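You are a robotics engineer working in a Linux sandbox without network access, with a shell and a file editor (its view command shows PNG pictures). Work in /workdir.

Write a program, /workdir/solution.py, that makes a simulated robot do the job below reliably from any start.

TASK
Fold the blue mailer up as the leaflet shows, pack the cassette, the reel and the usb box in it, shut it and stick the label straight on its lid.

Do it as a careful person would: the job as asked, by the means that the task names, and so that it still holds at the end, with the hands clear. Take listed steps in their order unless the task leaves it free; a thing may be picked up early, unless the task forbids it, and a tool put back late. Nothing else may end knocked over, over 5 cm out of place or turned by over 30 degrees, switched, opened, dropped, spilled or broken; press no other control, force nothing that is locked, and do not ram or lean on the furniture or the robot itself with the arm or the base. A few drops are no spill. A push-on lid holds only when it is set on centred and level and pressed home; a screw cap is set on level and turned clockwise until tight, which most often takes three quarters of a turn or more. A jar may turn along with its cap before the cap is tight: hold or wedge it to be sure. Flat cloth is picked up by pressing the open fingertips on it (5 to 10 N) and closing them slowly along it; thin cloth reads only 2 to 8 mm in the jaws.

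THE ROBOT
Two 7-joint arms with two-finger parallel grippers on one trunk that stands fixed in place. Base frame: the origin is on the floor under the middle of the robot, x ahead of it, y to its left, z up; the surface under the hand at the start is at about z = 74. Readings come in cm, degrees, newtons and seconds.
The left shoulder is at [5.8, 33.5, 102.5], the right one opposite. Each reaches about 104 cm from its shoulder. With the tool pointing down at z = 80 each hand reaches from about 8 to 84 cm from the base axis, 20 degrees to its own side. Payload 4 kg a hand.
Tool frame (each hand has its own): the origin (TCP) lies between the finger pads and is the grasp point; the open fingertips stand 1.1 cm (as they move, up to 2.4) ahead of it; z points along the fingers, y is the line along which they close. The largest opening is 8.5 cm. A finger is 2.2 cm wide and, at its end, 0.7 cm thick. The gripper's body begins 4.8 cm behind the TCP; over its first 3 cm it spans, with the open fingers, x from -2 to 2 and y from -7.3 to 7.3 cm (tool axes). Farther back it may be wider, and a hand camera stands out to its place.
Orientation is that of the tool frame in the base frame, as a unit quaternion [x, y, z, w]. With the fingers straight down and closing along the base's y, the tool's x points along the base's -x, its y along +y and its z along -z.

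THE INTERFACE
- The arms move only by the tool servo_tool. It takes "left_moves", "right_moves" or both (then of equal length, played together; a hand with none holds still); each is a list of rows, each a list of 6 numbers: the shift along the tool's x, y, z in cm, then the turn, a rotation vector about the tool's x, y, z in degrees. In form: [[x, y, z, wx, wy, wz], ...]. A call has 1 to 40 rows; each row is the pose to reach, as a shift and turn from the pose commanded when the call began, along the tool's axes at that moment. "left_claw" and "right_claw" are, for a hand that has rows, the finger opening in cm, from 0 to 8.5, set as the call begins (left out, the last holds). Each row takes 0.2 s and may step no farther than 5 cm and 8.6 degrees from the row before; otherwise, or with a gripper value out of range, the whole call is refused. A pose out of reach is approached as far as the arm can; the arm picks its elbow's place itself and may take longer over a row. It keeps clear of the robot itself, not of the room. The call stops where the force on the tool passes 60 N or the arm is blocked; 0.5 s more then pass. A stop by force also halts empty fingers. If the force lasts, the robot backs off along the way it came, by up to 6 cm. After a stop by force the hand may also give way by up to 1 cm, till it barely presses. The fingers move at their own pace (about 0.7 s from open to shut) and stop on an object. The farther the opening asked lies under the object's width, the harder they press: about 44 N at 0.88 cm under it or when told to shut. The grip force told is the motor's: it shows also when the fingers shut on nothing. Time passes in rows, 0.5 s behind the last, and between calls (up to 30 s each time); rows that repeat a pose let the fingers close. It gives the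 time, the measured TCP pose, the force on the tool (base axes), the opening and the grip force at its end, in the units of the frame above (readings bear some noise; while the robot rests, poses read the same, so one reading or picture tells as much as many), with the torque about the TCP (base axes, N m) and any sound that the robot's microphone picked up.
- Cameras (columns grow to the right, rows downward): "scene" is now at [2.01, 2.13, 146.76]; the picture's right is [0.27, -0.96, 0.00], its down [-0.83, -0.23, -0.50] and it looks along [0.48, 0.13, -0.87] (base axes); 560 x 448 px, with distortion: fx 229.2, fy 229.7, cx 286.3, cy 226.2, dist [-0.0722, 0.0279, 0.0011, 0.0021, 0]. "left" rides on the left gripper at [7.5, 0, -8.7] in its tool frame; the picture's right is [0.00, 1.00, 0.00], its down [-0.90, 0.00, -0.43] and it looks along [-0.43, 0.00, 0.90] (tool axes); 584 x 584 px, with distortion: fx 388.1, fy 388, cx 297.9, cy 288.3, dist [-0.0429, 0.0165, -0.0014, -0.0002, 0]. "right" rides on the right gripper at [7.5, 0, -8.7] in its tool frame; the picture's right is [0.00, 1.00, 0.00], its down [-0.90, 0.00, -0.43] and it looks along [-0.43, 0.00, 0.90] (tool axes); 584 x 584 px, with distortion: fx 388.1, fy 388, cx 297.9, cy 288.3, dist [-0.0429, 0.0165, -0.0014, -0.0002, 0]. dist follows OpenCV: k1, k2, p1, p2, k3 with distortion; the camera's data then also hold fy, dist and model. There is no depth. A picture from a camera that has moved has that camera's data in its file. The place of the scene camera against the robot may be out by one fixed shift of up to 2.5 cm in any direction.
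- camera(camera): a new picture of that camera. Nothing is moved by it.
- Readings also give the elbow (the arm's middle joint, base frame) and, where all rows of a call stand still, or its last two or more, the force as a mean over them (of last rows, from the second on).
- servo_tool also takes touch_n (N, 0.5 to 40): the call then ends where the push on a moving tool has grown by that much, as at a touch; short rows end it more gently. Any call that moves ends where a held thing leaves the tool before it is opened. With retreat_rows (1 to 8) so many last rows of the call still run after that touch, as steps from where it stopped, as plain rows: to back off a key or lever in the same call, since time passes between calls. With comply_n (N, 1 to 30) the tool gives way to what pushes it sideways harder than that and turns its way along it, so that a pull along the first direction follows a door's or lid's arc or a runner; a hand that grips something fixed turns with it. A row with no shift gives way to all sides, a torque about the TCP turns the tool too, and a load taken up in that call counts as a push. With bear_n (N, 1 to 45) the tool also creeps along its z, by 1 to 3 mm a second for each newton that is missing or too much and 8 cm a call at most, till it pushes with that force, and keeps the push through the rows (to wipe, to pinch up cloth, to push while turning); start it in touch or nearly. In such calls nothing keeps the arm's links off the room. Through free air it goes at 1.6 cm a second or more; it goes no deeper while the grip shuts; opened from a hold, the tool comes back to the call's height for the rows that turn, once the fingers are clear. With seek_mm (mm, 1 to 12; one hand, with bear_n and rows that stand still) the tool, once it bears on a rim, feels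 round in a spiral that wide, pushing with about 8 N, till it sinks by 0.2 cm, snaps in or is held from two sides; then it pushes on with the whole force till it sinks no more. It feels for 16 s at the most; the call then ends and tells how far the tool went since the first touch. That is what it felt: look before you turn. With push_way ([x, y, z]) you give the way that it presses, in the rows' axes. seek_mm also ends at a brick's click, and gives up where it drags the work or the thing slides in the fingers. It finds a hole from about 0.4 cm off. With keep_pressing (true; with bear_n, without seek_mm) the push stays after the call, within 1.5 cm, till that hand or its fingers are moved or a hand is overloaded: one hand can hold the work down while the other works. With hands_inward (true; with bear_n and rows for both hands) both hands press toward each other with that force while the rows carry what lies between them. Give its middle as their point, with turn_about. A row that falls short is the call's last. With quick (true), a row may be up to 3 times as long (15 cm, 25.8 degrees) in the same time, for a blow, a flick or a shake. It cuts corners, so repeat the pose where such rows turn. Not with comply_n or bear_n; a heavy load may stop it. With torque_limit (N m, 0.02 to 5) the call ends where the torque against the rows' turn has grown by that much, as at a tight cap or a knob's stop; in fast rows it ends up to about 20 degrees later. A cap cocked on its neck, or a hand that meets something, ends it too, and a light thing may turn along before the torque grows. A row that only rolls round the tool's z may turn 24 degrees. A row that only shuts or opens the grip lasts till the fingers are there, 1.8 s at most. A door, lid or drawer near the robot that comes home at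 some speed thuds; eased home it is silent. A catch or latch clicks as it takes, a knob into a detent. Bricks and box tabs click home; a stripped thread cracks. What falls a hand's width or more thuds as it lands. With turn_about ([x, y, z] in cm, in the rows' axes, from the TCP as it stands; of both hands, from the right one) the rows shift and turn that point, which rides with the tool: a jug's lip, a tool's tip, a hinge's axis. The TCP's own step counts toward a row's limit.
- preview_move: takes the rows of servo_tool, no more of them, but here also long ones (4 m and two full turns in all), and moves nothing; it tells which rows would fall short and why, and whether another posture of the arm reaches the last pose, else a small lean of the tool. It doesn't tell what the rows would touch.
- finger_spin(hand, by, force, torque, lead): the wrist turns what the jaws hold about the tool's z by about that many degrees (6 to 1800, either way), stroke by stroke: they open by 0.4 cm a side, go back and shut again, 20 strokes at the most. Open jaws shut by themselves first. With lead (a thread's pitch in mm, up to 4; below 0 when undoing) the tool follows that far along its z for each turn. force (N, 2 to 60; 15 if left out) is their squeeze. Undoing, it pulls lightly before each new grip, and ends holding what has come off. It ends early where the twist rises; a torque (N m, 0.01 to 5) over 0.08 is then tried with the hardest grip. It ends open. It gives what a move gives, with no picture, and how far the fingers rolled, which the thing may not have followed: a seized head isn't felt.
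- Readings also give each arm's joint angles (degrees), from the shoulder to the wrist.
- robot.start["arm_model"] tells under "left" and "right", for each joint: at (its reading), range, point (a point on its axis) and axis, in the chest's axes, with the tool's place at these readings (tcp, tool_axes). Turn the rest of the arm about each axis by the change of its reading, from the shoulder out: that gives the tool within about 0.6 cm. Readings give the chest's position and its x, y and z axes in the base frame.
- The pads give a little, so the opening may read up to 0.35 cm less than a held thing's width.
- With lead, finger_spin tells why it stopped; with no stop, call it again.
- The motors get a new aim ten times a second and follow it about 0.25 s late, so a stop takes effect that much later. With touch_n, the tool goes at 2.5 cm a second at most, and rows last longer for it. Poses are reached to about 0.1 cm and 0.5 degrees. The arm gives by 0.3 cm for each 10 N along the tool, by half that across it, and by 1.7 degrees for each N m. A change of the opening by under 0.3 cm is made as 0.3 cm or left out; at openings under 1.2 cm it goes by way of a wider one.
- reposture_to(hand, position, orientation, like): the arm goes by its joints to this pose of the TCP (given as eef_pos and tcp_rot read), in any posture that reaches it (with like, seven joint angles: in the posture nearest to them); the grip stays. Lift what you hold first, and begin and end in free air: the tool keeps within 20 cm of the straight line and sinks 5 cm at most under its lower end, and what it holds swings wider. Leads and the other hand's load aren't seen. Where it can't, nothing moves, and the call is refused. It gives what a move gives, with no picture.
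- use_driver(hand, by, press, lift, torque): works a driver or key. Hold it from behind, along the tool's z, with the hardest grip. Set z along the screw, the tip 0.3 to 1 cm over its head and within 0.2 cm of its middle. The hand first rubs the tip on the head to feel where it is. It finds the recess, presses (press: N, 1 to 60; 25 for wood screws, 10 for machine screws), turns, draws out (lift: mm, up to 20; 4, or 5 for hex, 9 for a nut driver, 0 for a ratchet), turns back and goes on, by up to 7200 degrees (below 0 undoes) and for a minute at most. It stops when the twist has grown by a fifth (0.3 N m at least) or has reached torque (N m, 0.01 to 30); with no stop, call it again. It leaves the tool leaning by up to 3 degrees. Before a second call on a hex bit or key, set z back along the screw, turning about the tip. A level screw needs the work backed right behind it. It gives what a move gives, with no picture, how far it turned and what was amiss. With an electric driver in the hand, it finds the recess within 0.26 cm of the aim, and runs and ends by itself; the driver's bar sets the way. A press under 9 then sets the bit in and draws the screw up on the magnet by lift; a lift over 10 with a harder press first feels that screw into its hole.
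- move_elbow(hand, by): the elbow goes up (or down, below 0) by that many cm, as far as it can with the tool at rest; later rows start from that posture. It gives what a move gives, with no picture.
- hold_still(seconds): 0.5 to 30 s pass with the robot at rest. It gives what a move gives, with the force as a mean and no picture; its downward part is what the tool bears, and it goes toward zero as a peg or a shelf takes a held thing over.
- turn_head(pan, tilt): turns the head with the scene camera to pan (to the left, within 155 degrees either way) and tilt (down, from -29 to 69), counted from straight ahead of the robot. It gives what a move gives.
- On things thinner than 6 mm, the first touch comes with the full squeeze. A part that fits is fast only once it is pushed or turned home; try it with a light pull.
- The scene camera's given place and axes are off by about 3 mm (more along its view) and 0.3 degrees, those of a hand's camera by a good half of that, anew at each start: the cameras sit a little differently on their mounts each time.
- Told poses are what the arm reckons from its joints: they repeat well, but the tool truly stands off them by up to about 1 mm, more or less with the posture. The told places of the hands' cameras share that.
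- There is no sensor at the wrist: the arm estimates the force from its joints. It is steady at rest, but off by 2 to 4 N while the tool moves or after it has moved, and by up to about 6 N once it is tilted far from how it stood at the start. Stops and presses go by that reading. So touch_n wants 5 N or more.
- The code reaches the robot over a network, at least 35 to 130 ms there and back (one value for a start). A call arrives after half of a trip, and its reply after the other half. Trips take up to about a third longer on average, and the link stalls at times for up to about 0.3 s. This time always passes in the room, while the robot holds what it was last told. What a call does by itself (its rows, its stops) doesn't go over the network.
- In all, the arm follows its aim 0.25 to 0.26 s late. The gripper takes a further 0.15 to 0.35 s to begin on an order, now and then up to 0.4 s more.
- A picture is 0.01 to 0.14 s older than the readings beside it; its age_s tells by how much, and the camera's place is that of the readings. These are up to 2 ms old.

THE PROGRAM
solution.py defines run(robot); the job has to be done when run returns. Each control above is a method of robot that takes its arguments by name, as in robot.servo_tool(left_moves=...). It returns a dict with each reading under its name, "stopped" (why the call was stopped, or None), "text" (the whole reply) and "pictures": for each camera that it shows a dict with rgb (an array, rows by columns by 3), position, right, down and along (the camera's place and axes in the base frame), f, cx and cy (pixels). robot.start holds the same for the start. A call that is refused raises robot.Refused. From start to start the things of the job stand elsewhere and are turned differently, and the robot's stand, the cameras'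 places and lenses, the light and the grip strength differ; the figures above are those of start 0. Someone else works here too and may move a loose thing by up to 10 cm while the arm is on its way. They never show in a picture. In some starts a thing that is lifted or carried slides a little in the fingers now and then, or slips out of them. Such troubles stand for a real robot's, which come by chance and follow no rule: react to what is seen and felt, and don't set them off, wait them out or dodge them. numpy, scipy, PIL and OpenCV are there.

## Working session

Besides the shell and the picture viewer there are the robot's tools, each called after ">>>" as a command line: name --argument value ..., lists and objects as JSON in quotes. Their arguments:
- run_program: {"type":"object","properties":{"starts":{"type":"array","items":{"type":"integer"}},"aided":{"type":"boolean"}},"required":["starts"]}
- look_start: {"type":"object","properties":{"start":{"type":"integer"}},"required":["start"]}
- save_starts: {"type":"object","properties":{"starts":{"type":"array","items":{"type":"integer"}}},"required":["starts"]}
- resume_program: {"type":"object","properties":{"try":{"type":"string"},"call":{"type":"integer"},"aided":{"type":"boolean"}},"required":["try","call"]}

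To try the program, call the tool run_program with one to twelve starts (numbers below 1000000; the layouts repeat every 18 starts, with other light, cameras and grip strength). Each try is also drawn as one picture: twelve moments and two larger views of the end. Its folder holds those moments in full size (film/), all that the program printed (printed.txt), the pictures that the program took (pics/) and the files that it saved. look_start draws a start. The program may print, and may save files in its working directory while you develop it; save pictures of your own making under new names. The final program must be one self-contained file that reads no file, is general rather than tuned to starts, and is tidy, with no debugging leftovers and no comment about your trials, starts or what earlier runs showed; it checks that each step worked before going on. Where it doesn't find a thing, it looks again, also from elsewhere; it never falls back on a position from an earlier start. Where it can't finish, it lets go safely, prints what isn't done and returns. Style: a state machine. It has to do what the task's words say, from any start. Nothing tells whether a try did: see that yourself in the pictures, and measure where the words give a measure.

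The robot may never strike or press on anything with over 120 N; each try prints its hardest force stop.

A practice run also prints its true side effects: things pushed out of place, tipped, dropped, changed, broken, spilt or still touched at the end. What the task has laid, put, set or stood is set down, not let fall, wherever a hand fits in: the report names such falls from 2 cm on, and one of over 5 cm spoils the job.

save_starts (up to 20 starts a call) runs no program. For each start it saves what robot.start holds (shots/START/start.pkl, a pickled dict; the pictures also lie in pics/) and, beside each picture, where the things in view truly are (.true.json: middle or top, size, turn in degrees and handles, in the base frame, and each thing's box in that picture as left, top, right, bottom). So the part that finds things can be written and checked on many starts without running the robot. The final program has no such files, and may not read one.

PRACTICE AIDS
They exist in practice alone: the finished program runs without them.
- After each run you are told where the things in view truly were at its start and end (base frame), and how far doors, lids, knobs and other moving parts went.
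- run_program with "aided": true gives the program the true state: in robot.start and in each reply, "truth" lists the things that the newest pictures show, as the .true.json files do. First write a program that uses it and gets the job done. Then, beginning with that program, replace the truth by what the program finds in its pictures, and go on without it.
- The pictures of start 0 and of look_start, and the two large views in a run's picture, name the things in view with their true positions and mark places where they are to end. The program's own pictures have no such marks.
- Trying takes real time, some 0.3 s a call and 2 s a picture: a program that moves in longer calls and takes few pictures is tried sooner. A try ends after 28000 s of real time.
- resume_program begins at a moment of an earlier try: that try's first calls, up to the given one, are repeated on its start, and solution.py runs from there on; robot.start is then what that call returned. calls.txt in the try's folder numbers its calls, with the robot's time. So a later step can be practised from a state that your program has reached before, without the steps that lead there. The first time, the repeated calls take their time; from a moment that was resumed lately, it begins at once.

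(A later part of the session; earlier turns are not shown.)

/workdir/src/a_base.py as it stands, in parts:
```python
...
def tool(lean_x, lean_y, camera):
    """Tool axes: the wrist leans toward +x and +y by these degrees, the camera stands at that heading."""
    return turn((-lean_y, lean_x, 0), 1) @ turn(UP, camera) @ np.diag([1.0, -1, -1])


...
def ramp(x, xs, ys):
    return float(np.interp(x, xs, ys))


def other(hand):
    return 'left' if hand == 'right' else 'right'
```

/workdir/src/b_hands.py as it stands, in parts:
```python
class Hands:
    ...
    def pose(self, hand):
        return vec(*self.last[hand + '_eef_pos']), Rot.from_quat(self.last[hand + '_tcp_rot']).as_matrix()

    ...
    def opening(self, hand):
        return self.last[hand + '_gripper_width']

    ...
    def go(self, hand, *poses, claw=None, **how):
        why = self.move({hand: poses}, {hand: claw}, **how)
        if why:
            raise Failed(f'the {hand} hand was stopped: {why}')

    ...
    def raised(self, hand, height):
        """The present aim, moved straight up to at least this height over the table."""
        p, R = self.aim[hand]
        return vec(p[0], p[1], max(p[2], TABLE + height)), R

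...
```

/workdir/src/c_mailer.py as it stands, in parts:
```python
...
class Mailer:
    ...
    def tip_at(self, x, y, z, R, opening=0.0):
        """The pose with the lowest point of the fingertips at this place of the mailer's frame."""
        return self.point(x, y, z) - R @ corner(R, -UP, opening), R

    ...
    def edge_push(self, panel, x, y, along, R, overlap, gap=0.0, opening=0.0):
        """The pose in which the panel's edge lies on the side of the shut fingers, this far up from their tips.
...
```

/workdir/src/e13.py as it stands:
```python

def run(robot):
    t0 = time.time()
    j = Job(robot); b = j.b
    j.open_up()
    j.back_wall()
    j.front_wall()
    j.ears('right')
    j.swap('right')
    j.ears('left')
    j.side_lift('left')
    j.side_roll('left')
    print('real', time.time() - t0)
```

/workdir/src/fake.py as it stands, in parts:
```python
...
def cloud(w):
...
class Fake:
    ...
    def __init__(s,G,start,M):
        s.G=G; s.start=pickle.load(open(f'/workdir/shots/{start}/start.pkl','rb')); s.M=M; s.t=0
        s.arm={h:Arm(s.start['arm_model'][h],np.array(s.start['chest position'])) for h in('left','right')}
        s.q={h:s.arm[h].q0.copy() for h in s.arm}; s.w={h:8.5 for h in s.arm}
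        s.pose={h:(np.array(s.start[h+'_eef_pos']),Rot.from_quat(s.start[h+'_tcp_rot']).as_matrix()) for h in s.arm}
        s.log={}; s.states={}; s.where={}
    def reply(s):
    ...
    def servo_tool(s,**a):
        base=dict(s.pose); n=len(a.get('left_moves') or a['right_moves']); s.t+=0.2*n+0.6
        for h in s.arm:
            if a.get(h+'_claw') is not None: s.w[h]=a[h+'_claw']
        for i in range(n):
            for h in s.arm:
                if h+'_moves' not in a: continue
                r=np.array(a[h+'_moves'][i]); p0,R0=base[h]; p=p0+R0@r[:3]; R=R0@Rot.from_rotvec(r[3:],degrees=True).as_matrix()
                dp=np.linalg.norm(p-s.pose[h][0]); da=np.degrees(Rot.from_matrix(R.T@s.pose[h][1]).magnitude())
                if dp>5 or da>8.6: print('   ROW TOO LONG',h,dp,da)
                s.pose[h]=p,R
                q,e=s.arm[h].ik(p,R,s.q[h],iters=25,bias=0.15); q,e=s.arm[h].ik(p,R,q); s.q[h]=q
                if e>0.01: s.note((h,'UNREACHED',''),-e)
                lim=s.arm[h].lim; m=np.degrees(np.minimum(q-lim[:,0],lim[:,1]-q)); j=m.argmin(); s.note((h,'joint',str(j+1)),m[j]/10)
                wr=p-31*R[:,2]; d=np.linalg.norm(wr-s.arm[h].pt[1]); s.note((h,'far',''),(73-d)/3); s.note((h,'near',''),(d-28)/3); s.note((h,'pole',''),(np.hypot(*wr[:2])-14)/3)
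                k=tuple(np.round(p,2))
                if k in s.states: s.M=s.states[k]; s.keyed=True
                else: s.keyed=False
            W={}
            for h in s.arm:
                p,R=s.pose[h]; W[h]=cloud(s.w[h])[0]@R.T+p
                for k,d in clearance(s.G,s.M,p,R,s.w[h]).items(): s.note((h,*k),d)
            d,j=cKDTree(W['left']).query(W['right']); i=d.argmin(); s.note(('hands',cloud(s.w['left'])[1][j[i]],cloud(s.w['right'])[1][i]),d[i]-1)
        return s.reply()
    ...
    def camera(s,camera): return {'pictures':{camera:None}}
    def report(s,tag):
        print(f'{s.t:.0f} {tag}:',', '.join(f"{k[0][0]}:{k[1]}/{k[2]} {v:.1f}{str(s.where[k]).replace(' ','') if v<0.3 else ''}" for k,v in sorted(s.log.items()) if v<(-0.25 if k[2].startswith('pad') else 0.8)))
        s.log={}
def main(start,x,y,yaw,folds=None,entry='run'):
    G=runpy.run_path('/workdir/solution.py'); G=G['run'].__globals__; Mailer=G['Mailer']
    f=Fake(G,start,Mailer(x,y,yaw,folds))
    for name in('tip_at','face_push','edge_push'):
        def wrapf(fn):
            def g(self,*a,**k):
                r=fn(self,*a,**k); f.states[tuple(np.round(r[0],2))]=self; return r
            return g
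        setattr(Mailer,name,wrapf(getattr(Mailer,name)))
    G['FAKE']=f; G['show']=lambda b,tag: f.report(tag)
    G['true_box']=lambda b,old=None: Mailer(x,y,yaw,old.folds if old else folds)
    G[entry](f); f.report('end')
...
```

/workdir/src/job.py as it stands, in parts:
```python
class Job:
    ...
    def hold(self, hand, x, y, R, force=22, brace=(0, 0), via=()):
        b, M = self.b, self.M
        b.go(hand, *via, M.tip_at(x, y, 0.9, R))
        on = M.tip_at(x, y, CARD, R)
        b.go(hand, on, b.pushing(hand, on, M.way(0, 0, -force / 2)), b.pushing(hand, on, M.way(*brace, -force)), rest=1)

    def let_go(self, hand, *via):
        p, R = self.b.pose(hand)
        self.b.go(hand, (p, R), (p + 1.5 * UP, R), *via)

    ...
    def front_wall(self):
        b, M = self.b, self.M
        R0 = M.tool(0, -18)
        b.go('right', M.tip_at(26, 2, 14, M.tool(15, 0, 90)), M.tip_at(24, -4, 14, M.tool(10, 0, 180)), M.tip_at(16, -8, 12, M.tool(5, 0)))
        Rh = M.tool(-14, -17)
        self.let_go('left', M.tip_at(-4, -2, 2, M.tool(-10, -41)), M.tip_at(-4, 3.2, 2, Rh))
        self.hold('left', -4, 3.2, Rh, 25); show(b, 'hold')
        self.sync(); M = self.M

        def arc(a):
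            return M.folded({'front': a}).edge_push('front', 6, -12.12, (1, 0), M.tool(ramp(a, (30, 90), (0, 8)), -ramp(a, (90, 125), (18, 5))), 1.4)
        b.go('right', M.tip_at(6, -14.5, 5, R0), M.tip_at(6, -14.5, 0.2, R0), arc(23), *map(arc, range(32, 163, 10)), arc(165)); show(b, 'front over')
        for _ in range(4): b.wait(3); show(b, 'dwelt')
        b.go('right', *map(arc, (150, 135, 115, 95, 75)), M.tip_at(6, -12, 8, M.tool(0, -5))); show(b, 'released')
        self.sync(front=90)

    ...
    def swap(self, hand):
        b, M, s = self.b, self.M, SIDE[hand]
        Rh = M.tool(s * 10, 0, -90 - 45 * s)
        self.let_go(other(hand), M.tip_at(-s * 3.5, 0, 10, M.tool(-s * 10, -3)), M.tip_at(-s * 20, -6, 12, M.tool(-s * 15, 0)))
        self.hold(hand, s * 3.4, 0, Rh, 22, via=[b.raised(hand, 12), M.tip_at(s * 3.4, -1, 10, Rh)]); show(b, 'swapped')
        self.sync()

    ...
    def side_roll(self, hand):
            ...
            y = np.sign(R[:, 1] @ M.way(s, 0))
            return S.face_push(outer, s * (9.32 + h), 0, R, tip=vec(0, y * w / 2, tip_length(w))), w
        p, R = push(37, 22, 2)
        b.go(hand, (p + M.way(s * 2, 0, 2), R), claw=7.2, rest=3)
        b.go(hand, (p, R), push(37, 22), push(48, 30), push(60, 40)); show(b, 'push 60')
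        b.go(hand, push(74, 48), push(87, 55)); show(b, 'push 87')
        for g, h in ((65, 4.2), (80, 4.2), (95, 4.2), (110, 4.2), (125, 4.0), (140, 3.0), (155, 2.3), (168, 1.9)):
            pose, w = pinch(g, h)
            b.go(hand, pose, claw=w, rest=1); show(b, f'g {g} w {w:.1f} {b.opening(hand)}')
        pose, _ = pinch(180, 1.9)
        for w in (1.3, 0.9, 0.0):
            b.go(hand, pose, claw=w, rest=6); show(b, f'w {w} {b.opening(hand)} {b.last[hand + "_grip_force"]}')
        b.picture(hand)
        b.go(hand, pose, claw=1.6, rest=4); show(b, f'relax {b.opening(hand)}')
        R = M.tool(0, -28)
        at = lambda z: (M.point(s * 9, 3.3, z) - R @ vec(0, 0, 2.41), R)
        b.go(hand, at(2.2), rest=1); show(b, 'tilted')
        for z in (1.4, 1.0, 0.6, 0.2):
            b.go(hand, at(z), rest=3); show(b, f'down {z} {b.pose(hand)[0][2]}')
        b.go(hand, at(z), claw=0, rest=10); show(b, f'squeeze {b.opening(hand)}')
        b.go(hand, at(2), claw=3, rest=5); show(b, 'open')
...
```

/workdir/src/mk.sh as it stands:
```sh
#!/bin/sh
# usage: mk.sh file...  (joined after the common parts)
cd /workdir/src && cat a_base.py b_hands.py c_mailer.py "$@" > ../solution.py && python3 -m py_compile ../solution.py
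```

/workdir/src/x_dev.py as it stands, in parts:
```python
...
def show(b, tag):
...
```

View /workdir/runs/023_start6/film.png

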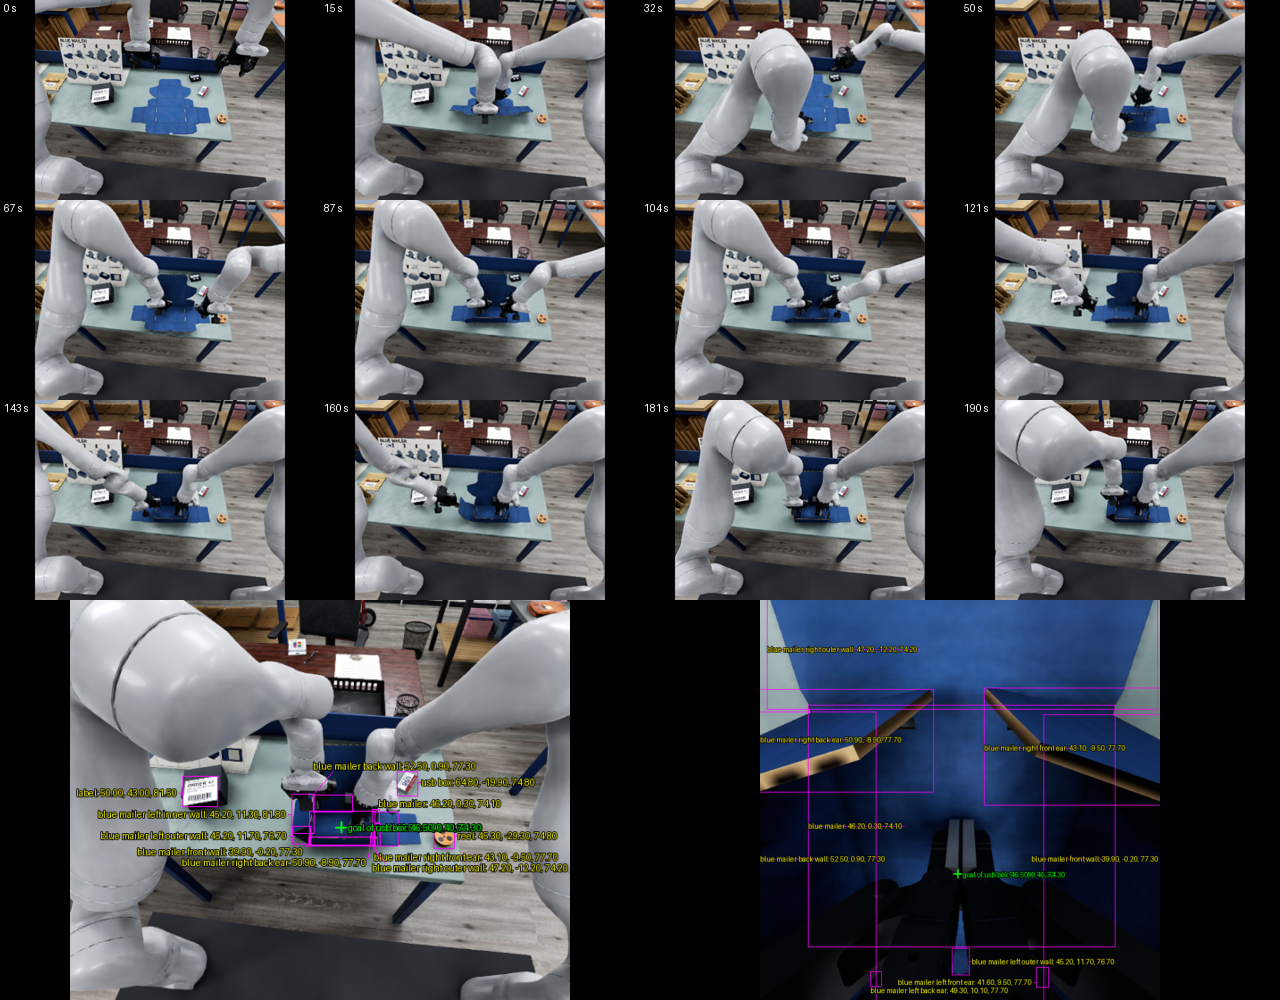

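```bash
cd /workdir/src; python3 - <<'E'
s=open('job.py').read()
s=s.replace("""        Rh = M.tool(-14, -17)
        self.let_go('left', M.tip_at(-4, -2, 2, M.tool(-10, -41)), M.tip_at(-4, 3.2, 2, Rh))
        self.hold('left', -4, 3.2, Rh, 25)""","""        Rh = M.tool(-16, -14)
        self.let_go('left', M.tip_at(-4, -2, 2, M.tool(-10, -41)), M.tip_at(-4.2, 2.4, 2, Rh))
        self.hold('left', -4.2, 2.4, Rh, 25)""")
s=s.replace("Rh = M.tool(s * 10, 0, -90 - 45 * s)","Rh = M.tool(s * 17, -2, -90 - 45 * s)")
s=s.replace("self.hold(hand, s * 3.4, 0, Rh, 22, via=[b.raised(hand, 12), M.tip_at(s * 3.4, -1, 10, Rh)])","self.hold(hand, s * 2.6, 0.6, Rh, 22, via=[b.raised(hand, 12), M.tip_at(s * 4, -1, 10, Rh), M.tip_at(s * 3, 0.3, 4, Rh)])")
open('job.py','w').write(s)
E
./mk.sh x_dev.py job.py e13.py; cd /tmp; python3 /workdir/src/fake.py 45.4 0.3 -87 | cut -c1-330
```

```text
10 hold back: 
12 pry: 
13 pry: 
15 pry: 
18 lift: 
21 under: l:pole/ 0.2[-3.5,-14.0,4.6]
25 hold base: 
27 front 50: 
29 front free: h:pad-/link- 0.3[-3.4,-2.5,7.8], l:near/ 0.7, l:pole/ -0.1[-3.5,-15.0,3.6]
34 hold front: h:pad-/link- 0.3[-3.4,-2.5,7.8], l:front/link+ 0.6, l:near/ 0.5
36 under lid: l:front/link+ 0.6
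39 lid 80: l:front/link+ 0.6, r:tuck/link- 0.4
40 low: l:front/link+ 0.6, r:lid/link- 0.5, r:right wing/link+ 0.3[5.9,6.9,13.3]
42 over 132: l:front/link+ 0.6, r:lid/link+ 0.6, r:right wing/link+ 0.5
44 over: l:front/link+ 0.6, l:left wing/box 0.6, l:lid/box -0.1[-3.6,-2.7,0.0], l:tuck/box -0.1[-3.6,-2.7,0.0]
47 dwelt: 
50 dwelt: 
53 dwelt: 
56 dwelt: 
59 released: l:front/link+ 0.6, l:left wing/box 0.5, l:lid/box -0.1[-3.6,-2.7,0.0], l:tuck/box -0.1[-3.6,-2.7,0.0], r:lid/link- 0.5, r:right wing/link+ 0.3, r:right wing/link- -0.1[6.3,8.4,8.7]
71 hold: l:front/link+ 0.6, l:left wing/box 0.1[-3.6,3.4,0.8], l:lid/box 0.1[-3.6,3.4,0.8], l:near/ 0.5
76 front over: h:link-/link+ -0.0[-3.9,3.2,-0.6], l:front/cam 0.3, l:front/link+ -0.1[-3.9,3.2,-0.6], l:left front ear/link+ 0.7, l:left wing/box 0.2[-3.9,3.2,-0.6], l:lid/box 0.2[-3.9,3.2,-0.6]
79 dwelt: 
82 dwelt: 
85 dwelt: 
88 dwelt: 
91 released: l:front/cam 0.3, l:front/link+ 0.7, l:front/link- 0.1[-3.9,3.2,-0.6], l:left front ear/link+ 0.8, l:left wing/box 0.2[-3.9,3.2,-0.6], l:lid/box 0.2[-3.9,3.2,-0.6]
95 right front ear: l:front/cam 0.5, l:left wing/box 0.2[-3.9,3.2,-0.6], l:lid/box 0.2[-3.9,3.2,-0.6], r:right front ear/link+ 0.2[6.8,-2.0,2.7]
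100 dwelt: 
102 released: l:front/cam 0.5, l:left wing/box 0.2[-3.9,3.2,-0.6], l:lid/box 0.2[-3.9,3.2,-0.6], r:right front ear/link+ 0.6
107 right back ear: l:front/cam 0.5, l:left wing/box 0.2[-3.9,3.2,-0.6], l:lid/box 0.2[-3.9,3.2,-0.6], r:right front ear/link+ 0.1[8.8,0.9,2.4], r:right front ear/link- 0.1[8.0,1.1,2.4], r:right wing/box 0.7, r:right wing/link+ 0.6
112 dwelt: 
114 released: l:front/cam 0.5, l:left wing/box 0.2[-3.9,3.2,-0.6], l:lid/box 0.2[-3.9,3.2,-0.6], r:right front ear/link+ 0.1[8.7,0.9,2.4], r:right front ear/link- 0.0[7.5,1.4,2.4], r:right wing/box 0.3
121 swapped: l:front/cam 0.5, l:left wing/box 0.2[-3.9,3.2,-0.6], l:lid/box 0.2[-3.9,3.2,-0.6], r:front/link- -0.1[1.7,0.0,-0.5], r:lid/link+ 0.5, r:right front ear/link- 0.1[1.7,0.0,-0.5]
125 left front ear: l:left front ear/link- 0.2[-6.8,-2.0,2.7], r:front/link- -0.1[1.7,0.0,-0.5], r:lid/link+ 0.6, r:right front ear/link- 0.1[1.7,0.0,-0.5]
130 dwelt: 
132 released: l:left front ear/link- 0.6, r:front/link- -0.1[1.7,0.0,-0.5], r:lid/link+ 0.6, r:right front ear/link- 0.1[1.7,0.0,-0.5]
137 left back ear: l:left front ear/link+ 0.1[-8.0,1.1,2.4], l:left front ear/link- 0.1[-8.8,0.9,2.4], l:left wing/box 0.7, l:left wing/link- 0.6, r:front/link- -0.1[1.7,0.0,-0.5], r:lid/link+ 0.6, r:right front ear/link- 0.1[1.7,0.0,-0.5]
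142 dwelt: 
144 released: l:left front ear/link+ 0.0[-7.5,1.4,2.4], l:left front ear/link- 0.1[-8.7,0.9,2.4], l:left wing/box 0.3, r:front/link- -0.1[1.7,0.0,-0.5], r:lid/link+ 0.6, r:right front ear/link- 0.1[1.7,0.0,-0.5]
150 pry: r:front/link- -0.1[1.7,0.0,-0.5], r:lid/link+ 0.6, r:right front ear/link- 0.1[1.7,0.0,-0.5]
151 pry: r:front/link- -0.1[1.7,0.0,-0.5], r:lid/link+ 0.6, r:right front ear/link- 0.1[1.7,0.0,-0.5]
152 pry: r:front/link- -0.1[1.7,0.0,-0.5], r:lid/link+ 0.6, r:right front ear/link- 0.1[1.7,0.0,-0.5]
155 lifted: r:front/link- -0.1[1.7,0.0,-0.5], r:lid/link+ 0.6, r:right front ear/link- 0.1[1.7,0.0,-0.5]
156 free: r:front/link- -0.1[1.7,0.0,-0.5], r:lid/link+ 0.6, r:right front ear/link- 0.1[1.7,0.0,-0.5]
160 under: r:front/link- -0.1[1.7,0.0,-0.5], r:lid/link+ 0.6, r:right front ear/link- 0.1[1.7,0.0,-0.5]
162 up 32: r:front/link- -0.1[1.7,0.0,-0.5], r:lid/link+ 0.6, r:right front ear/link- 0.1[1.7,0.0,-0.5]
165 up 72: r:front/link- -0.1[1.7,0.0,-0.5], r:lid/link+ 0.6, r:right front ear/link- 0.1[1.7,0.0,-0.5]
166 free: r:front/link- -0.1[1.7,0.0,-0.5], r:lid/link+ 0.6, r:right front ear/link- 0.1[1.7,0.0,-0.5]
169 push 60: r:front/link- -0.1[1.7,0.0,-0.5], r:lid/link+ 0.6, r:right front ear/link- 0.1[1.7,0.0,-0.5]
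170 push 87: r:front/link- -0.1[1.7,0.0,-0.5], r:lid/link+ 0.6, r:right front ear/link- 0.1[1.7,0.0,-0.5]
171 g 65 w 6.9 6.86454572710034: r:front/link- -0.1[1.7,0.0,-0.5], r:lid/link+ 0.6, r:right front ear/link- 0.1[1.7,0.0,-0.5]
172 g 80 w 6.4 6.419345415035496: r:front/link- -0.1[1.7,0.0,-0.5], r:lid/link+ 0.6, r:right front ear/link- 0.1[1.7,0.0,-0.5]
173 g 95 w 5.9 5.896515429141394: r:front/link- -0.1[1.7,0.0,-0.5], r:lid/link+ 0.6, r:right front ear/link- 0.1[1.7,0.0,-0.5]
175 g 110 w 5.3 5.310562222101628: r:front/link- -0.1[1.7,0.0,-0.5], r:lid/link+ 0.6, r:right front ear/link- 0.1[1.7,0.0,-0.5]
176 g 125 w 4.7 4.686831635445519: h:vis/vis 0.8, r:front/link- -0.1[1.7,0.0,-0.5], r:lid/link+ 0.6, r:right front ear/link- 0.1[1.7,0.0,-0.5]
177 g 140 w 3.9 3.9226578189627603: l:left outer/link+ 0.7, r:front/link- -0.1[1.7,0.0,-0.5], r:lid/link+ 0.6, r:right front ear/link- 0.1[1.7,0.0,-0.5]
178 g 155 w 2.9 2.930673680465969: l:left back ear/link+ 0.4, l:left front ear/link+ 0.4, l:left outer/link+ 0.7, l:left top/link+ 0.8, r:front/link- -0.1[1.7,0.0,-0.5], r:lid/link+ 0.6, r:right front ear/link- 0.1[1.7,0.0,-0.5]
179 g 168 w 1.9 1.943578672674618: l:left back ear/link+ 0.3[-8.5,0.0,2.1], l:left front ear/link+ 0.3[-8.5,0.0,2.1], l:left outer/link+ 0.7, r:front/link- -0.1[1.7,0.0,-0.5], r:lid/link+ 0.6, r:right front ear/link- 0.1[1.7,0.0,-0.5]
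181 w 1.3 1.3 0: l:left back ear/link+ 0.3[-9.0,0.0,2.1], l:left front ear/link+ 0.3[-9.0,0.0,2.1], l:left inner/link- 0.7, l:left outer/link+ 0.7, r:front/link- -0.1[1.7,0.0,-0.5], r:lid/link+ 0.6, r:right front ear/link- 0.1[1.7,0.0,-0.5]
183 w 0.9 0.9 0: l:left back ear/link+ 0.1[-9.0,0.0,2.1], l:left front ear/link+ 0.1[-9.0,0.0,2.1], l:left inner/link- 0.5, l:left outer/link+ 0.5, l:left top/link- 0.7, r:front/link- -0.1[1.7,0.0,-0.5], r:lid/link+ 0.6, r:right front ear/link- 0.1[1.7,0.0,-0.5]
185 w 0.0 0.0 0: l:left back ear/link+ 0.1[-9.0,0.0,2.1], l:left front ear/link+ 0.1[-9.0,0.0,2.1], l:left inner/link- 0.0[-9.0,0.0,2.1], l:left outer/link+ 0.0[-9.0,0.0,2.1], l:left top/link- 0.3[-9.0,0.0,2.1], r:front/link- -0.1[1.7,0.0,-0.5], r:lid/link+ 0.6, r:right front ear/link- 0.1[1.7,0.0,-0.5]
186 relax 1.6: l:left back ear/link+ 0.4, l:left front ear/link+ 0.4, r:front/link- -0.1[1.7,0.0,-0.5], r:lid/link+ 0.6, r:right front ear/link- 0.1[1.7,0.0,-0.5]
188 tilted: l:left back ear/link+ 0.4, l:left front ear/link+ 0.2[-9.0,2.6,2.1], l:left inner/link- 0.8, r:front/link- -0.1[1.7,0.0,-0.5], r:lid/link+ 0.6, r:right front ear/link- 0.1[1.7,0.0,-0.5]
190 down 1.4 77.52790369879003: l:left back ear/link+ 0.4, l:left front ear/link+ 0.2[-9.0,3.3,1.4], l:left inner/palm 0.2[-9.0,3.3,1.4], l:left outer/palm 0.2[-9.0,3.3,1.4], l:left top/palm 0.0[-9.0,3.3,1.4], r:front/link- -0.1[1.7,0.0,-0.5], r:lid/link+ 0.6, r:right front ear/link- 0.1[1.7,0.0,-0.5]
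191 down 1.0 77.12790369879002: h:vis/cam 0.7, l:left back ear/link+ 0.3[-9.0,3.3,1.0], l:left front ear/link+ 0.2[-9.0,3.3,1.0], l:left inner/palm 0.2[-9.0,3.3,1.0], l:left outer/palm 0.2[-9.0,3.3,1.0], l:left top/palm -0.0[-9.0,3.3,1.0], r:front/link- -0.1[1.7,0.0,-0.5], r:lid/link+ 0.6, r:right front ear/link- 0.1[1.7,0.0,-0.
192 down 0.6 76.72790369879002: h:vis/cam 0.6, l:left back ear/link+ 0.3[-9.0,3.3,0.6], l:left front ear/link+ 0.2[-9.0,3.3,0.6], l:left inner/palm 0.2[-9.0,3.3,0.6], l:left outer/palm 0.2[-9.0,3.3,0.6], l:left top/palm -0.1[-9.0,3.3,0.6], r:front/link- -0.1[1.7,0.0,-0.5], r:lid/link+ 0.6, r:right front ear/link- 0.1[1.7,0.0,-0.
194 down 0.2 76.32790369879001: h:vis/cam 0.5, l:left back ear/link+ 0.2[-9.0,3.3,0.2], l:left front ear/palm 0.1[-9.0,3.3,0.2], l:left inner/palm 0.2[-9.0,3.3,0.2], l:left outer/palm 0.2[-9.0,3.3,0.2], l:left top/palm -0.1[-9.0,3.3,0.2], r:front/link- -0.1[1.7,0.0,-0.5], r:lid/link+ 0.6, r:right front ear/link- 0.1[1.7,0.0,-0.5
197 squeeze 0.0: h:vis/cam 0.5, l:left back ear/link+ -0.1[-9.0,3.3,0.2], l:left front ear/link+ -0.1[-9.0,3.3,0.2], l:left inner/link- -0.0[-9.0,3.3,0.2], l:left outer/link+ 0.0[-9.0,3.3,0.2], l:left top/palm -0.1[-9.0,3.3,0.2], r:front/link- -0.1[1.7,0.0,-0.5], r:lid/link+ 0.6, r:right front ear/link- 0.1[1.7,0.0,-0.5]
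198 open: l:left inner/palm 0.8, l:left outer/palm 0.8, l:left top/palm 0.6, r:front/link- -0.1[1.7,0.0,-0.5], r:lid/link+ 0.6, r:right front ear/link- 0.1[1.7,0.0,-0.5]
200 away: h:link-/vis 0.5, r:front/link- -0.1[1.7,0.0,-0.5], r:lid/link+ 0.6, r:right front ear/link- 0.1[1.7,0.0,-0.5]
real 19.172709465026855
200 end: 
```

```bash
cd /workdir/src; python3 - <<'E'
s=open('job.py').read()
s=s.replace("Rh = M.tool(s * 17, -2, -90 - 45 * s)","Rh = M.tool(s * 13, -1, -90 - 45 * s)")
s=s.replace("self.hold(hand, s * 2.6, 0.6, Rh, 22,","self.hold(hand, s * 3.0, 0.7, Rh, 22,")
open('job.py','w').write(s)
s=open('fake.py').read()
s=s.replace("""    def report(s,tag):
        print(f'{s.t:.0f} {tag}:',', '.join(f"{k[0][0]}:{k[1]}/{k[2]} {v:.1f}{str(s.where[k]).replace(' ','') if v<0.3 else ''}" for k,v in sorted(s.log.items()) if v<(-0.25 if k[2].startswith('pad') else 0.8)))
        s.log={}""","""    def report(s,tag):
        seen=s.__dict__.setdefault('seen',{})
        items=[(k,v) for k,v in sorted(s.log.items()) if v<(-0.25 if k[2].startswith('pad') else 1.0 if k[0]=='hands' else 0.45) and abs(seen.get(k,99)-v)>0.06]
        if items: print(f'{s.t:.0f} {tag}:',', '.join(f"{k[0][0]}:{k[1]}/{k[2]} {v:.1f}{str(s.where[k]).replace(' ','') if v<0.2 else ''}" for k,v in items))
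        if s.log: s.seen=s.log
        s.log={}""")
s=s.replace("""                p,R=s.pose[h]; W[h]=cloud(s.w[h])[0]@R.T+p
""","""                p,R=s.pose[h]; p=p-s.give.get(h,{}).get(tuple(np.round(p,2)),0); W[h]=cloud(s.w[h])[0]@R.T+p
""")
s=s.replace("s.log={}; s.states={}; s.where={}","s.log={}; s.states={}; s.where={}; s.give={'left':{},'right':{}}")
s=s.replace("""    G['FAKE']=f;""","""    old=G['Hands'].pushing
    def pushing(self,hand,pose,force):
        r=old(self,hand,pose,force); f.give[hand][tuple(np.round(r[0],2))]=r[0]-pose[0]; return r
    G['Hands'].pushing=pushing
    G['FAKE']=f;""")
open('fake.py','w').write(s)
E
./mk.sh x_dev.py job.py e13.py; cd /tmp; python3 /workdir/src/fake.py 45.4 0.3 -87 | cut -c1-260
```

```text
21 under: l:pole/ 0.2
29 front free: h:pad-/link- 0.2, l:pole/ -0.1[-3.5,-15.0,3.6]
39 lid 80: r:tuck/link- 0.4
40 low: r:right wing/link+ 0.3
44 over: l:lid/box -0.1[-3.6,-2.7,0.0], l:lid/link- 0.2, l:tuck/body -0.1[-3.6,-2.7,0.0], l:tuck/box -0.1[-3.6,-2.7,0.0]
59 released: r:right wing/link+ 0.3, r:right wing/link- -0.1[6.3,8.4,8.7]
71 hold: l:left wing/box 0.1[-3.6,3.4,0.8], l:lid/box 0.1[-3.6,3.4,0.8]
76 front over: h:link-/link+ -0.3[-3.9,3.2,-0.6]
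91 released: h:link-/link+ 0.7
95 right front ear: r:right front ear/link+ 0.2
107 right back ear: r:right front ear/link+ 0.1[8.8,0.9,2.4], r:right front ear/link- 0.1[8.0,1.1,2.4]
114 released: r:right front ear/link+ 0.1[8.7,0.9,2.4], r:right front ear/link- 0.0[7.5,1.4,2.4], r:right wing/box 0.3
121 swapped: r:lid/link+ 0.2
125 left front ear: h:link-/cam 0.6, l:left front ear/link- 0.2
137 left back ear: l:left front ear/link+ 0.1[-8.0,1.1,2.4], l:left front ear/link- 0.1[-8.8,0.9,2.4]
144 released: l:left front ear/link+ 0.0[-7.5,1.4,2.4], l:left front ear/link- 0.1[-8.7,0.9,2.4], l:left wing/box 0.3
173 g 95 w 5.9 5.896515429141394: h:link-/vis 0.8
175 g 110 w 5.3 5.310562222101628: h:link-/vis 0.6
176 g 125 w 4.7 4.686831635445519: h:vis/vis -0.6[-7.1,-0.0,4.0]
177 g 140 w 3.9 3.9226578189627603: h:vis/vis -0.3[-7.5,0.0,3.1]
178 g 155 w 2.9 2.930673680465969: h:vis/vis -0.1[-8.0,0.0,2.5], l:left back ear/link+ 0.4, l:left front ear/link+ 0.4
179 g 168 w 1.9 1.943578672674618: h:vis/vis 0.4, l:left back ear/link+ 0.3, l:left front ear/link+ 0.3
181 w 1.3 1.3 0: h:vis/vis -0.1[-9.0,0.0,2.1]
183 w 0.9 0.9 0: l:left back ear/link+ 0.1[-9.0,0.0,2.1], l:left front ear/link+ 0.1[-9.0,0.0,2.1]
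185 w 0.0 0.0 0: l:left inner/link- 0.0[-9.0,0.0,2.1], l:left outer/link+ 0.0[-9.0,0.0,2.1], l:left top/link- 0.3
186 relax 1.6: l:left back ear/link+ 0.4, l:left front ear/link+ 0.4
188 tilted: h:vis/cam 0.2, h:vis/vis 0.5, l:left back ear/link+ 0.4, l:left front ear/link+ 0.2[-9.0,2.6,2.1]
190 down 1.4 77.52790369879003: l:left inner/palm 0.2, l:left outer/palm 0.2, l:left top/palm 0.0[-9.0,3.3,1.4]
191 down 1.0 77.12790369879002: l:left back ear/link+ 0.3, l:left inner/palm 0.2[-9.0,3.3,1.0], l:left outer/palm 0.2[-9.0,3.3,1.0], l:left top/palm -0.0[-9.0,3.3,1.0]
192 down 0.6 76.72790369879002: h:vis/cam 0.1[-9.0,3.3,0.6], l:left top/palm -0.1[-9.0,3.3,0.6]
194 down 0.2 76.32790369879001: l:left front ear/palm 0.1[-9.0,3.3,0.2]
197 squeeze 0.0: l:left back ear/link+ -0.1[-9.0,3.3,0.2], l:left front ear/link+ -0.1[-9.0,3.3,0.2], l:left inner/link- -0.0[-9.0,3.3,0.2], l:left outer/link+ 0.0[-9.0,3.3,0.2]
198 open: h:vis/cam 0.3
200 away: h:link-/cam 0.5, h:link-/vis 0.2
real 19.697873830795288
```

```bash
cd /workdir/src; python3 - <<'E'
s=open('job.py').read()
s=s.replace("edge_push('front', 6, -12.12, (1, 0), M.tool(ramp(a, (30, 90), (0, 8))","edge_push('front', 6.3, -12.12, (1, 0), M.tool(ramp(a, (30, 90), (0, 10))")
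s=s.replace("""            b.go(hand, pose, claw=w, rest=1); show(b, f'g {g} w {w:.1f} {b.opening(hand)}')
""","""            b.go(hand, pose, claw=w, rest=1); show(b, f'g {g} w {w:.1f} {b.opening(hand)}')
            if g == 95:
                Rh = b.aim[other(hand)][1]
                self.let_go(other(hand), M.tip_at(-s * 5, 0, 10, Rh), M.tip_at(-s * 14, -3, 14, Rh)); show(b, 'holder off')
""")
open('job.py','w').write(s)
E
./mk.sh x_dev.py job.py e13.py; cd /tmp; python3 /workdir/src/fake.py 45.4 0.3 -87 | cut -c1-260 | grep 'h:'
```

```text
29 front free: h:pad-/link- 0.2, l:pole/ -0.1[-3.5,-15.0,3.6]
76 front over: h:link-/link+ -0.2[-3.9,3.2,-0.6]
125 left front ear: h:link-/cam 0.6, l:left front ear/link- 0.2
173 g 95 w 5.9 5.896515429141394: h:link-/vis 0.8
```

>>> run_program --starts '[6]' --aided true

```text
start 6: the program ran to its end; ended at 212 s after 88 calls; force stops 0; side effects: tm mailer left side is still touched; tm mailer left roll is still touched; tm mailer left inner is still touched; picture: runs/027_start6/film.png
truly, at the start (base frame, cm): blue mailer middle [45.4, 0.3, 74.1], turned -85.0 degrees; cassette middle [76.5, -14.7, 74.8], turned -70.0 degrees; blue mailer inside top [45.8, 0.3, 74.3], turned -85.0 degrees; reel middle [45.3, -29.3, 74.8], turned -78.0 degrees; usb box middle [64.8, -19.9, 74.8], turned 152.0 degrees; label middle [50.0, 43.0, 81.5], turned -73.0 degrees; blue mailer left back ear middle [53.0, 12.6, 74.1], turned to 0.0 degrees (shut 90.0, open 0.0); blue mailer left outer wall middle [44.2, 12.9, 74.1], turned to -0.0 degrees (shut 90.0, open 0.0); blue mailer left wall top middle [43.8, 16.4, 74.1], turned to 0.0 degrees (shut 90.0, open 0.0); blue mailer left lid wing middle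 [61.9, 12.6, 74.1], turned to 0.0 degrees (shut 90.0, open 0.0); blue mailer left inner wall middle [43.5, 19.9, 74.1], turned to 0.0 degrees (shut 90.0, open 0.0); blue mailer back wall middle [54.2, 1.2, 74.1], turned to -0.0 degrees (shut 90.0, open 0.0); blue mailer right inner wall middle [47.2, -19.3, 74.1], turned to 0.0 degrees (shut 90.0, open 0.0); blue mailer lid middle [62.9, 2.0, 74.1], turned to -0.0 degrees (shut 90.0, open 0.0); blue mailer right wall top middle [46.9, -15.8, 74.1], turned to 0.0 degrees (shut 90.0, open 0.0); blue mailer left front ear middle [35.5, 10.9, 74.1], turned to -0.0 degrees (shut 90.0, open 0.0)
truly, at the end (base frame, cm): blue mailer middle [48.0, 1.8, 78.6], turned -86.0 degrees; cassette middle [76.5, -14.7, 74.8], turned -70.0 degrees; blue mailer inside top [48.4, 1.8, 78.6], turned -86.0 degrees; reel middle [45.3, -29.3, 74.8], turned -78.0 degrees; blue mailer left inner wall middle [48.2, 8.6, 83.9], turned to 110.9 degrees (shut 90.0, open 0.0); blue mailer left outer wall middle [48.0, 10.4, 83.5], turned to 89.1 degrees (shut 90.0, open 0.0); blue mailer left front ear middle [44.6, 9.7, 84.0], turned to 89.4 degrees (shut 90.0, open 0.0); blue mailer left wall top middle [48.6, 9.6, 86.8], turned to 45.7 degrees (shut 90.0, open 0.0); blue mailer front wall middle [42.7, 0.7, 82.6], turned to 84.7 degrees (shut 90.0, open 0.0); blue mailer back wall middle [54.6, 1.8, 80.7], turned to 81.4 degrees (shut 90.0, open 0.0); blue mailer right front ear middle [45.7, -8.5, 80.6], turned to 77.2 degrees (shut 90.0, open 0.0); blue mailer left lid wing middle [58.1, 11.0, 90.2], turned to 0.2 degrees (shut 90.0, open 0.0); blue mailer lid middle [58.8, 0.6, 88.2], turned to -16.7 degrees (shut 90.0, open 0.0); blue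 mailer right back ear middle [52.8, -7.8, 79.6], turned to 77.1 degrees (shut 90.0, open 0.0); blue mailer right outer wall middle [48.8, -10.6, 76.4], turned to 2.1 degrees (shut 90.0, open 0.0); blue mailer right wall top middle [49.1, -14.2, 75.8], turned to 0.6 degrees (shut 90.0, open 0.0)
truly, parts that move: blue mailer left back ear turns from 90 (shut) to 0 (open) degrees: 0 at the start, -59.7 to 138.1 on the way, 89.3 at the end; blue mailer left outer wall turns from 90 (shut) to 0 (open) degrees: -0 at the start, -0 to 90.4 on the way, 89.1 at the end; blue mailer left wall top turns from 90 (shut) to 0 (open) degrees: 0 at the start, -0.1 to 59.1 on the way, 45.7 at the end; blue mailer left lid wing turns from 90 (shut) to 0 (open) degrees: 0 at the start, 0 to 0.2 on the way, 0.2 at the end; blue mailer left inner wall turns from 90 (shut) to 0 (open) degrees: 0 at the start, 0 to 127.9 on the way, 110.9 at the end; blue mailer back wall turns from 90 (shut) to 0 (open) degrees: -0 at the start, -0 to 155.3 on the way, 81.4 at the end; blue mailer right inner wall turns from 90 (shut) to 0 (open) degrees: 0 at the start, 0 to 0 on the way, 0 at the end; blue mailer lid turns from 90 (shut) to 0 (open) degrees: -0 at the start, -36.1 to 9.6 on the way, -16.7 at the end
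 5.3 5.36: back=80 front=84 LBE=90 LFE=90 LI=83 LO=90 LT=28 lid=-16 RW=1 | 46.2,-0.1,-84.3 t0 | lF[1,3,3]L[1,0,-1] rF[-1,-2,0]L[1,0,0] 
184 g 125 w 4.7 4.67: back=80 front=84 LBE=90 LFE=90 LI=99 LO=90 LT=28 lid=-16 RW=1 | 46.2,-0.2,-84.3 t0 | lF[-1,-1,3]L[0,-2,-1] rF[-1,-2,1]L[1,0,0] 
185 g 140 w 3.9 3.97: back=80 front=84 LBE=89 LFE=89 LI=114 LO=88 LT=26 lid=-16 RW=1 | 46.2,-0.1,-84.4 t0 | lF[-1,-1,2]L[0,-2,-2] rF[-1,-2,1]L[1,0,0] 
187 g 155 w 2.9 2.75: back=81 front=84 LBE=90 LFE=90 LI=128 LO=90 LT=27 RFE=77 RW=1 | 46.2,0.1,-84.3 t0 | lF[-1,0,1]L[0,-1,-2] rF[-1,-2,1]L[1,0,0] 
188 g 168 w 1.9 1.95: back=81 front=84 LBE=90 LFE=90 LI=121 LO=90 LT=45 RFE=77 RW=1 | 46.2,0.1,-84.3 t0 | lF[-2,-1,1]L[1,-2,-2] rF[-1,-2,1]L[1,0,0] 
191 w 1.3 1.31 2.8: back=81 front=85 LBE=90 LFE=90 LI=122 LO=90 LT=53 RFE=77 RW=1 | 46.2,0.3,-84.2 t0 | lF[0,-1,-1]L[1,0,-3] rF[-1,-2,1]L[1,0,0] 
194 w 0.9 1.09 7.4: back=81 front=85 LBE=90 LFE=90 LI=122 LO=90 LT=55 RFE=77 RW=1 | 46.1,0.2,-84.3 t0 | lF[0,-1,1]L[0,0,-1] rF[-1,-2,1]L[1,0,0] 
196 w 0.0 0.91 34.4: back=81 front=85 LBE=90 LFE=90 LI=122 LO=90 LT=58 RFE=77 RW=1 | 46.2,0.1,-84.1 t0 | lF[0,-1,1]L[0,0,-1] rF[-1,-2,1]L[1,0,0] 
198 relax 1.63: back=81 front=85 LBE=90 LFE=90 LI=118 LO=90 LT=52 RFE=77 RW=1 | 46.1,0.4,-84.4 t0 | lF[0,-1,1]L[0,0,-1] rF[-1,-2,1]L[1,0,0] 
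200 tilted: back=81 front=85 LBE=90 LFE=90 LI=121 LO=90 LT=50 lid=-17 RFE=77 | 48.3,0.7,-87.2 t0 | lF[-2,-1,2]L[0,0,0] rF[-1,-2,1]L[1,0,0] 
201 down 1.4 77.53: back=81 front=85 LBE=90 LFE=90 LI=121 LO=90 LT=52 lid=-17 RFE=77 | 48.5,0.7,-86.3 t0 | lF[-2,-1,2]L[0,-1,0] rF[-1,-2,1]L[1,0,0] 
203 down 1.0 77.4: back=81 front=85 LBE=90 LFE=90 LI=120 LO=90 LT=52 lid=-17 RFE=77 | 48.5,0.6,-86.1 t0 | lF[-4,0,10]L[-1,0,6] rF[-1,-2,1]L[0,0,1] 
204 down 0.6 77.35: back=81 front=85 LBE=90 LFE=90 LI=120 LO=90 LT=53 lid=-17 RFE=77 | 48.5,0.6,-86.2 t0 | lF[-6,-1,18]L[-3,1,14] rF[-1,-2,1]L[0,0,1] 
205 down 0.2 77.33: back=81 front=85 LBE=90 LFE=90 LI=118 LO=90 LT=55 lid=-17 RFE=77 | 48.6,0.6,-86.1 t0 | lF[-7,0,25]L[-5,3,23] rF[-1,-2,1]L[0,0,1] 
209 squeeze 0.91: back=81 front=85 LBE=90 LFE=90 LI=120 LO=90 LT=59 lid=-17 RFE=77 | 48.9,0.5,-85.1 t1 | lF[-6,2,27]L[-3,5,21] rF[-1,-2,1]L[0,0,1] 
210 open: back=81 front=85 LBE=89 LFE=89 LI=113 LO=89 LT=47 lid=-17 RFE=77 | 48.8,1.2,-84.1 t2 | lF[-1,-2,-2]L[-1,0,0] rF[-1,-3,1]L[1,0,0] 
212 away: back=81 front=85 LBE=89 LFE=89 LI=111 LO=89 LT=46 lid=-17 RFE=77 | 48.5,1.2,-87.4 t14 | lF[-2,0,1]L[0,0,0] rF[-1,-2,1]L[1,0,0] 
real 458.89687275886536
```

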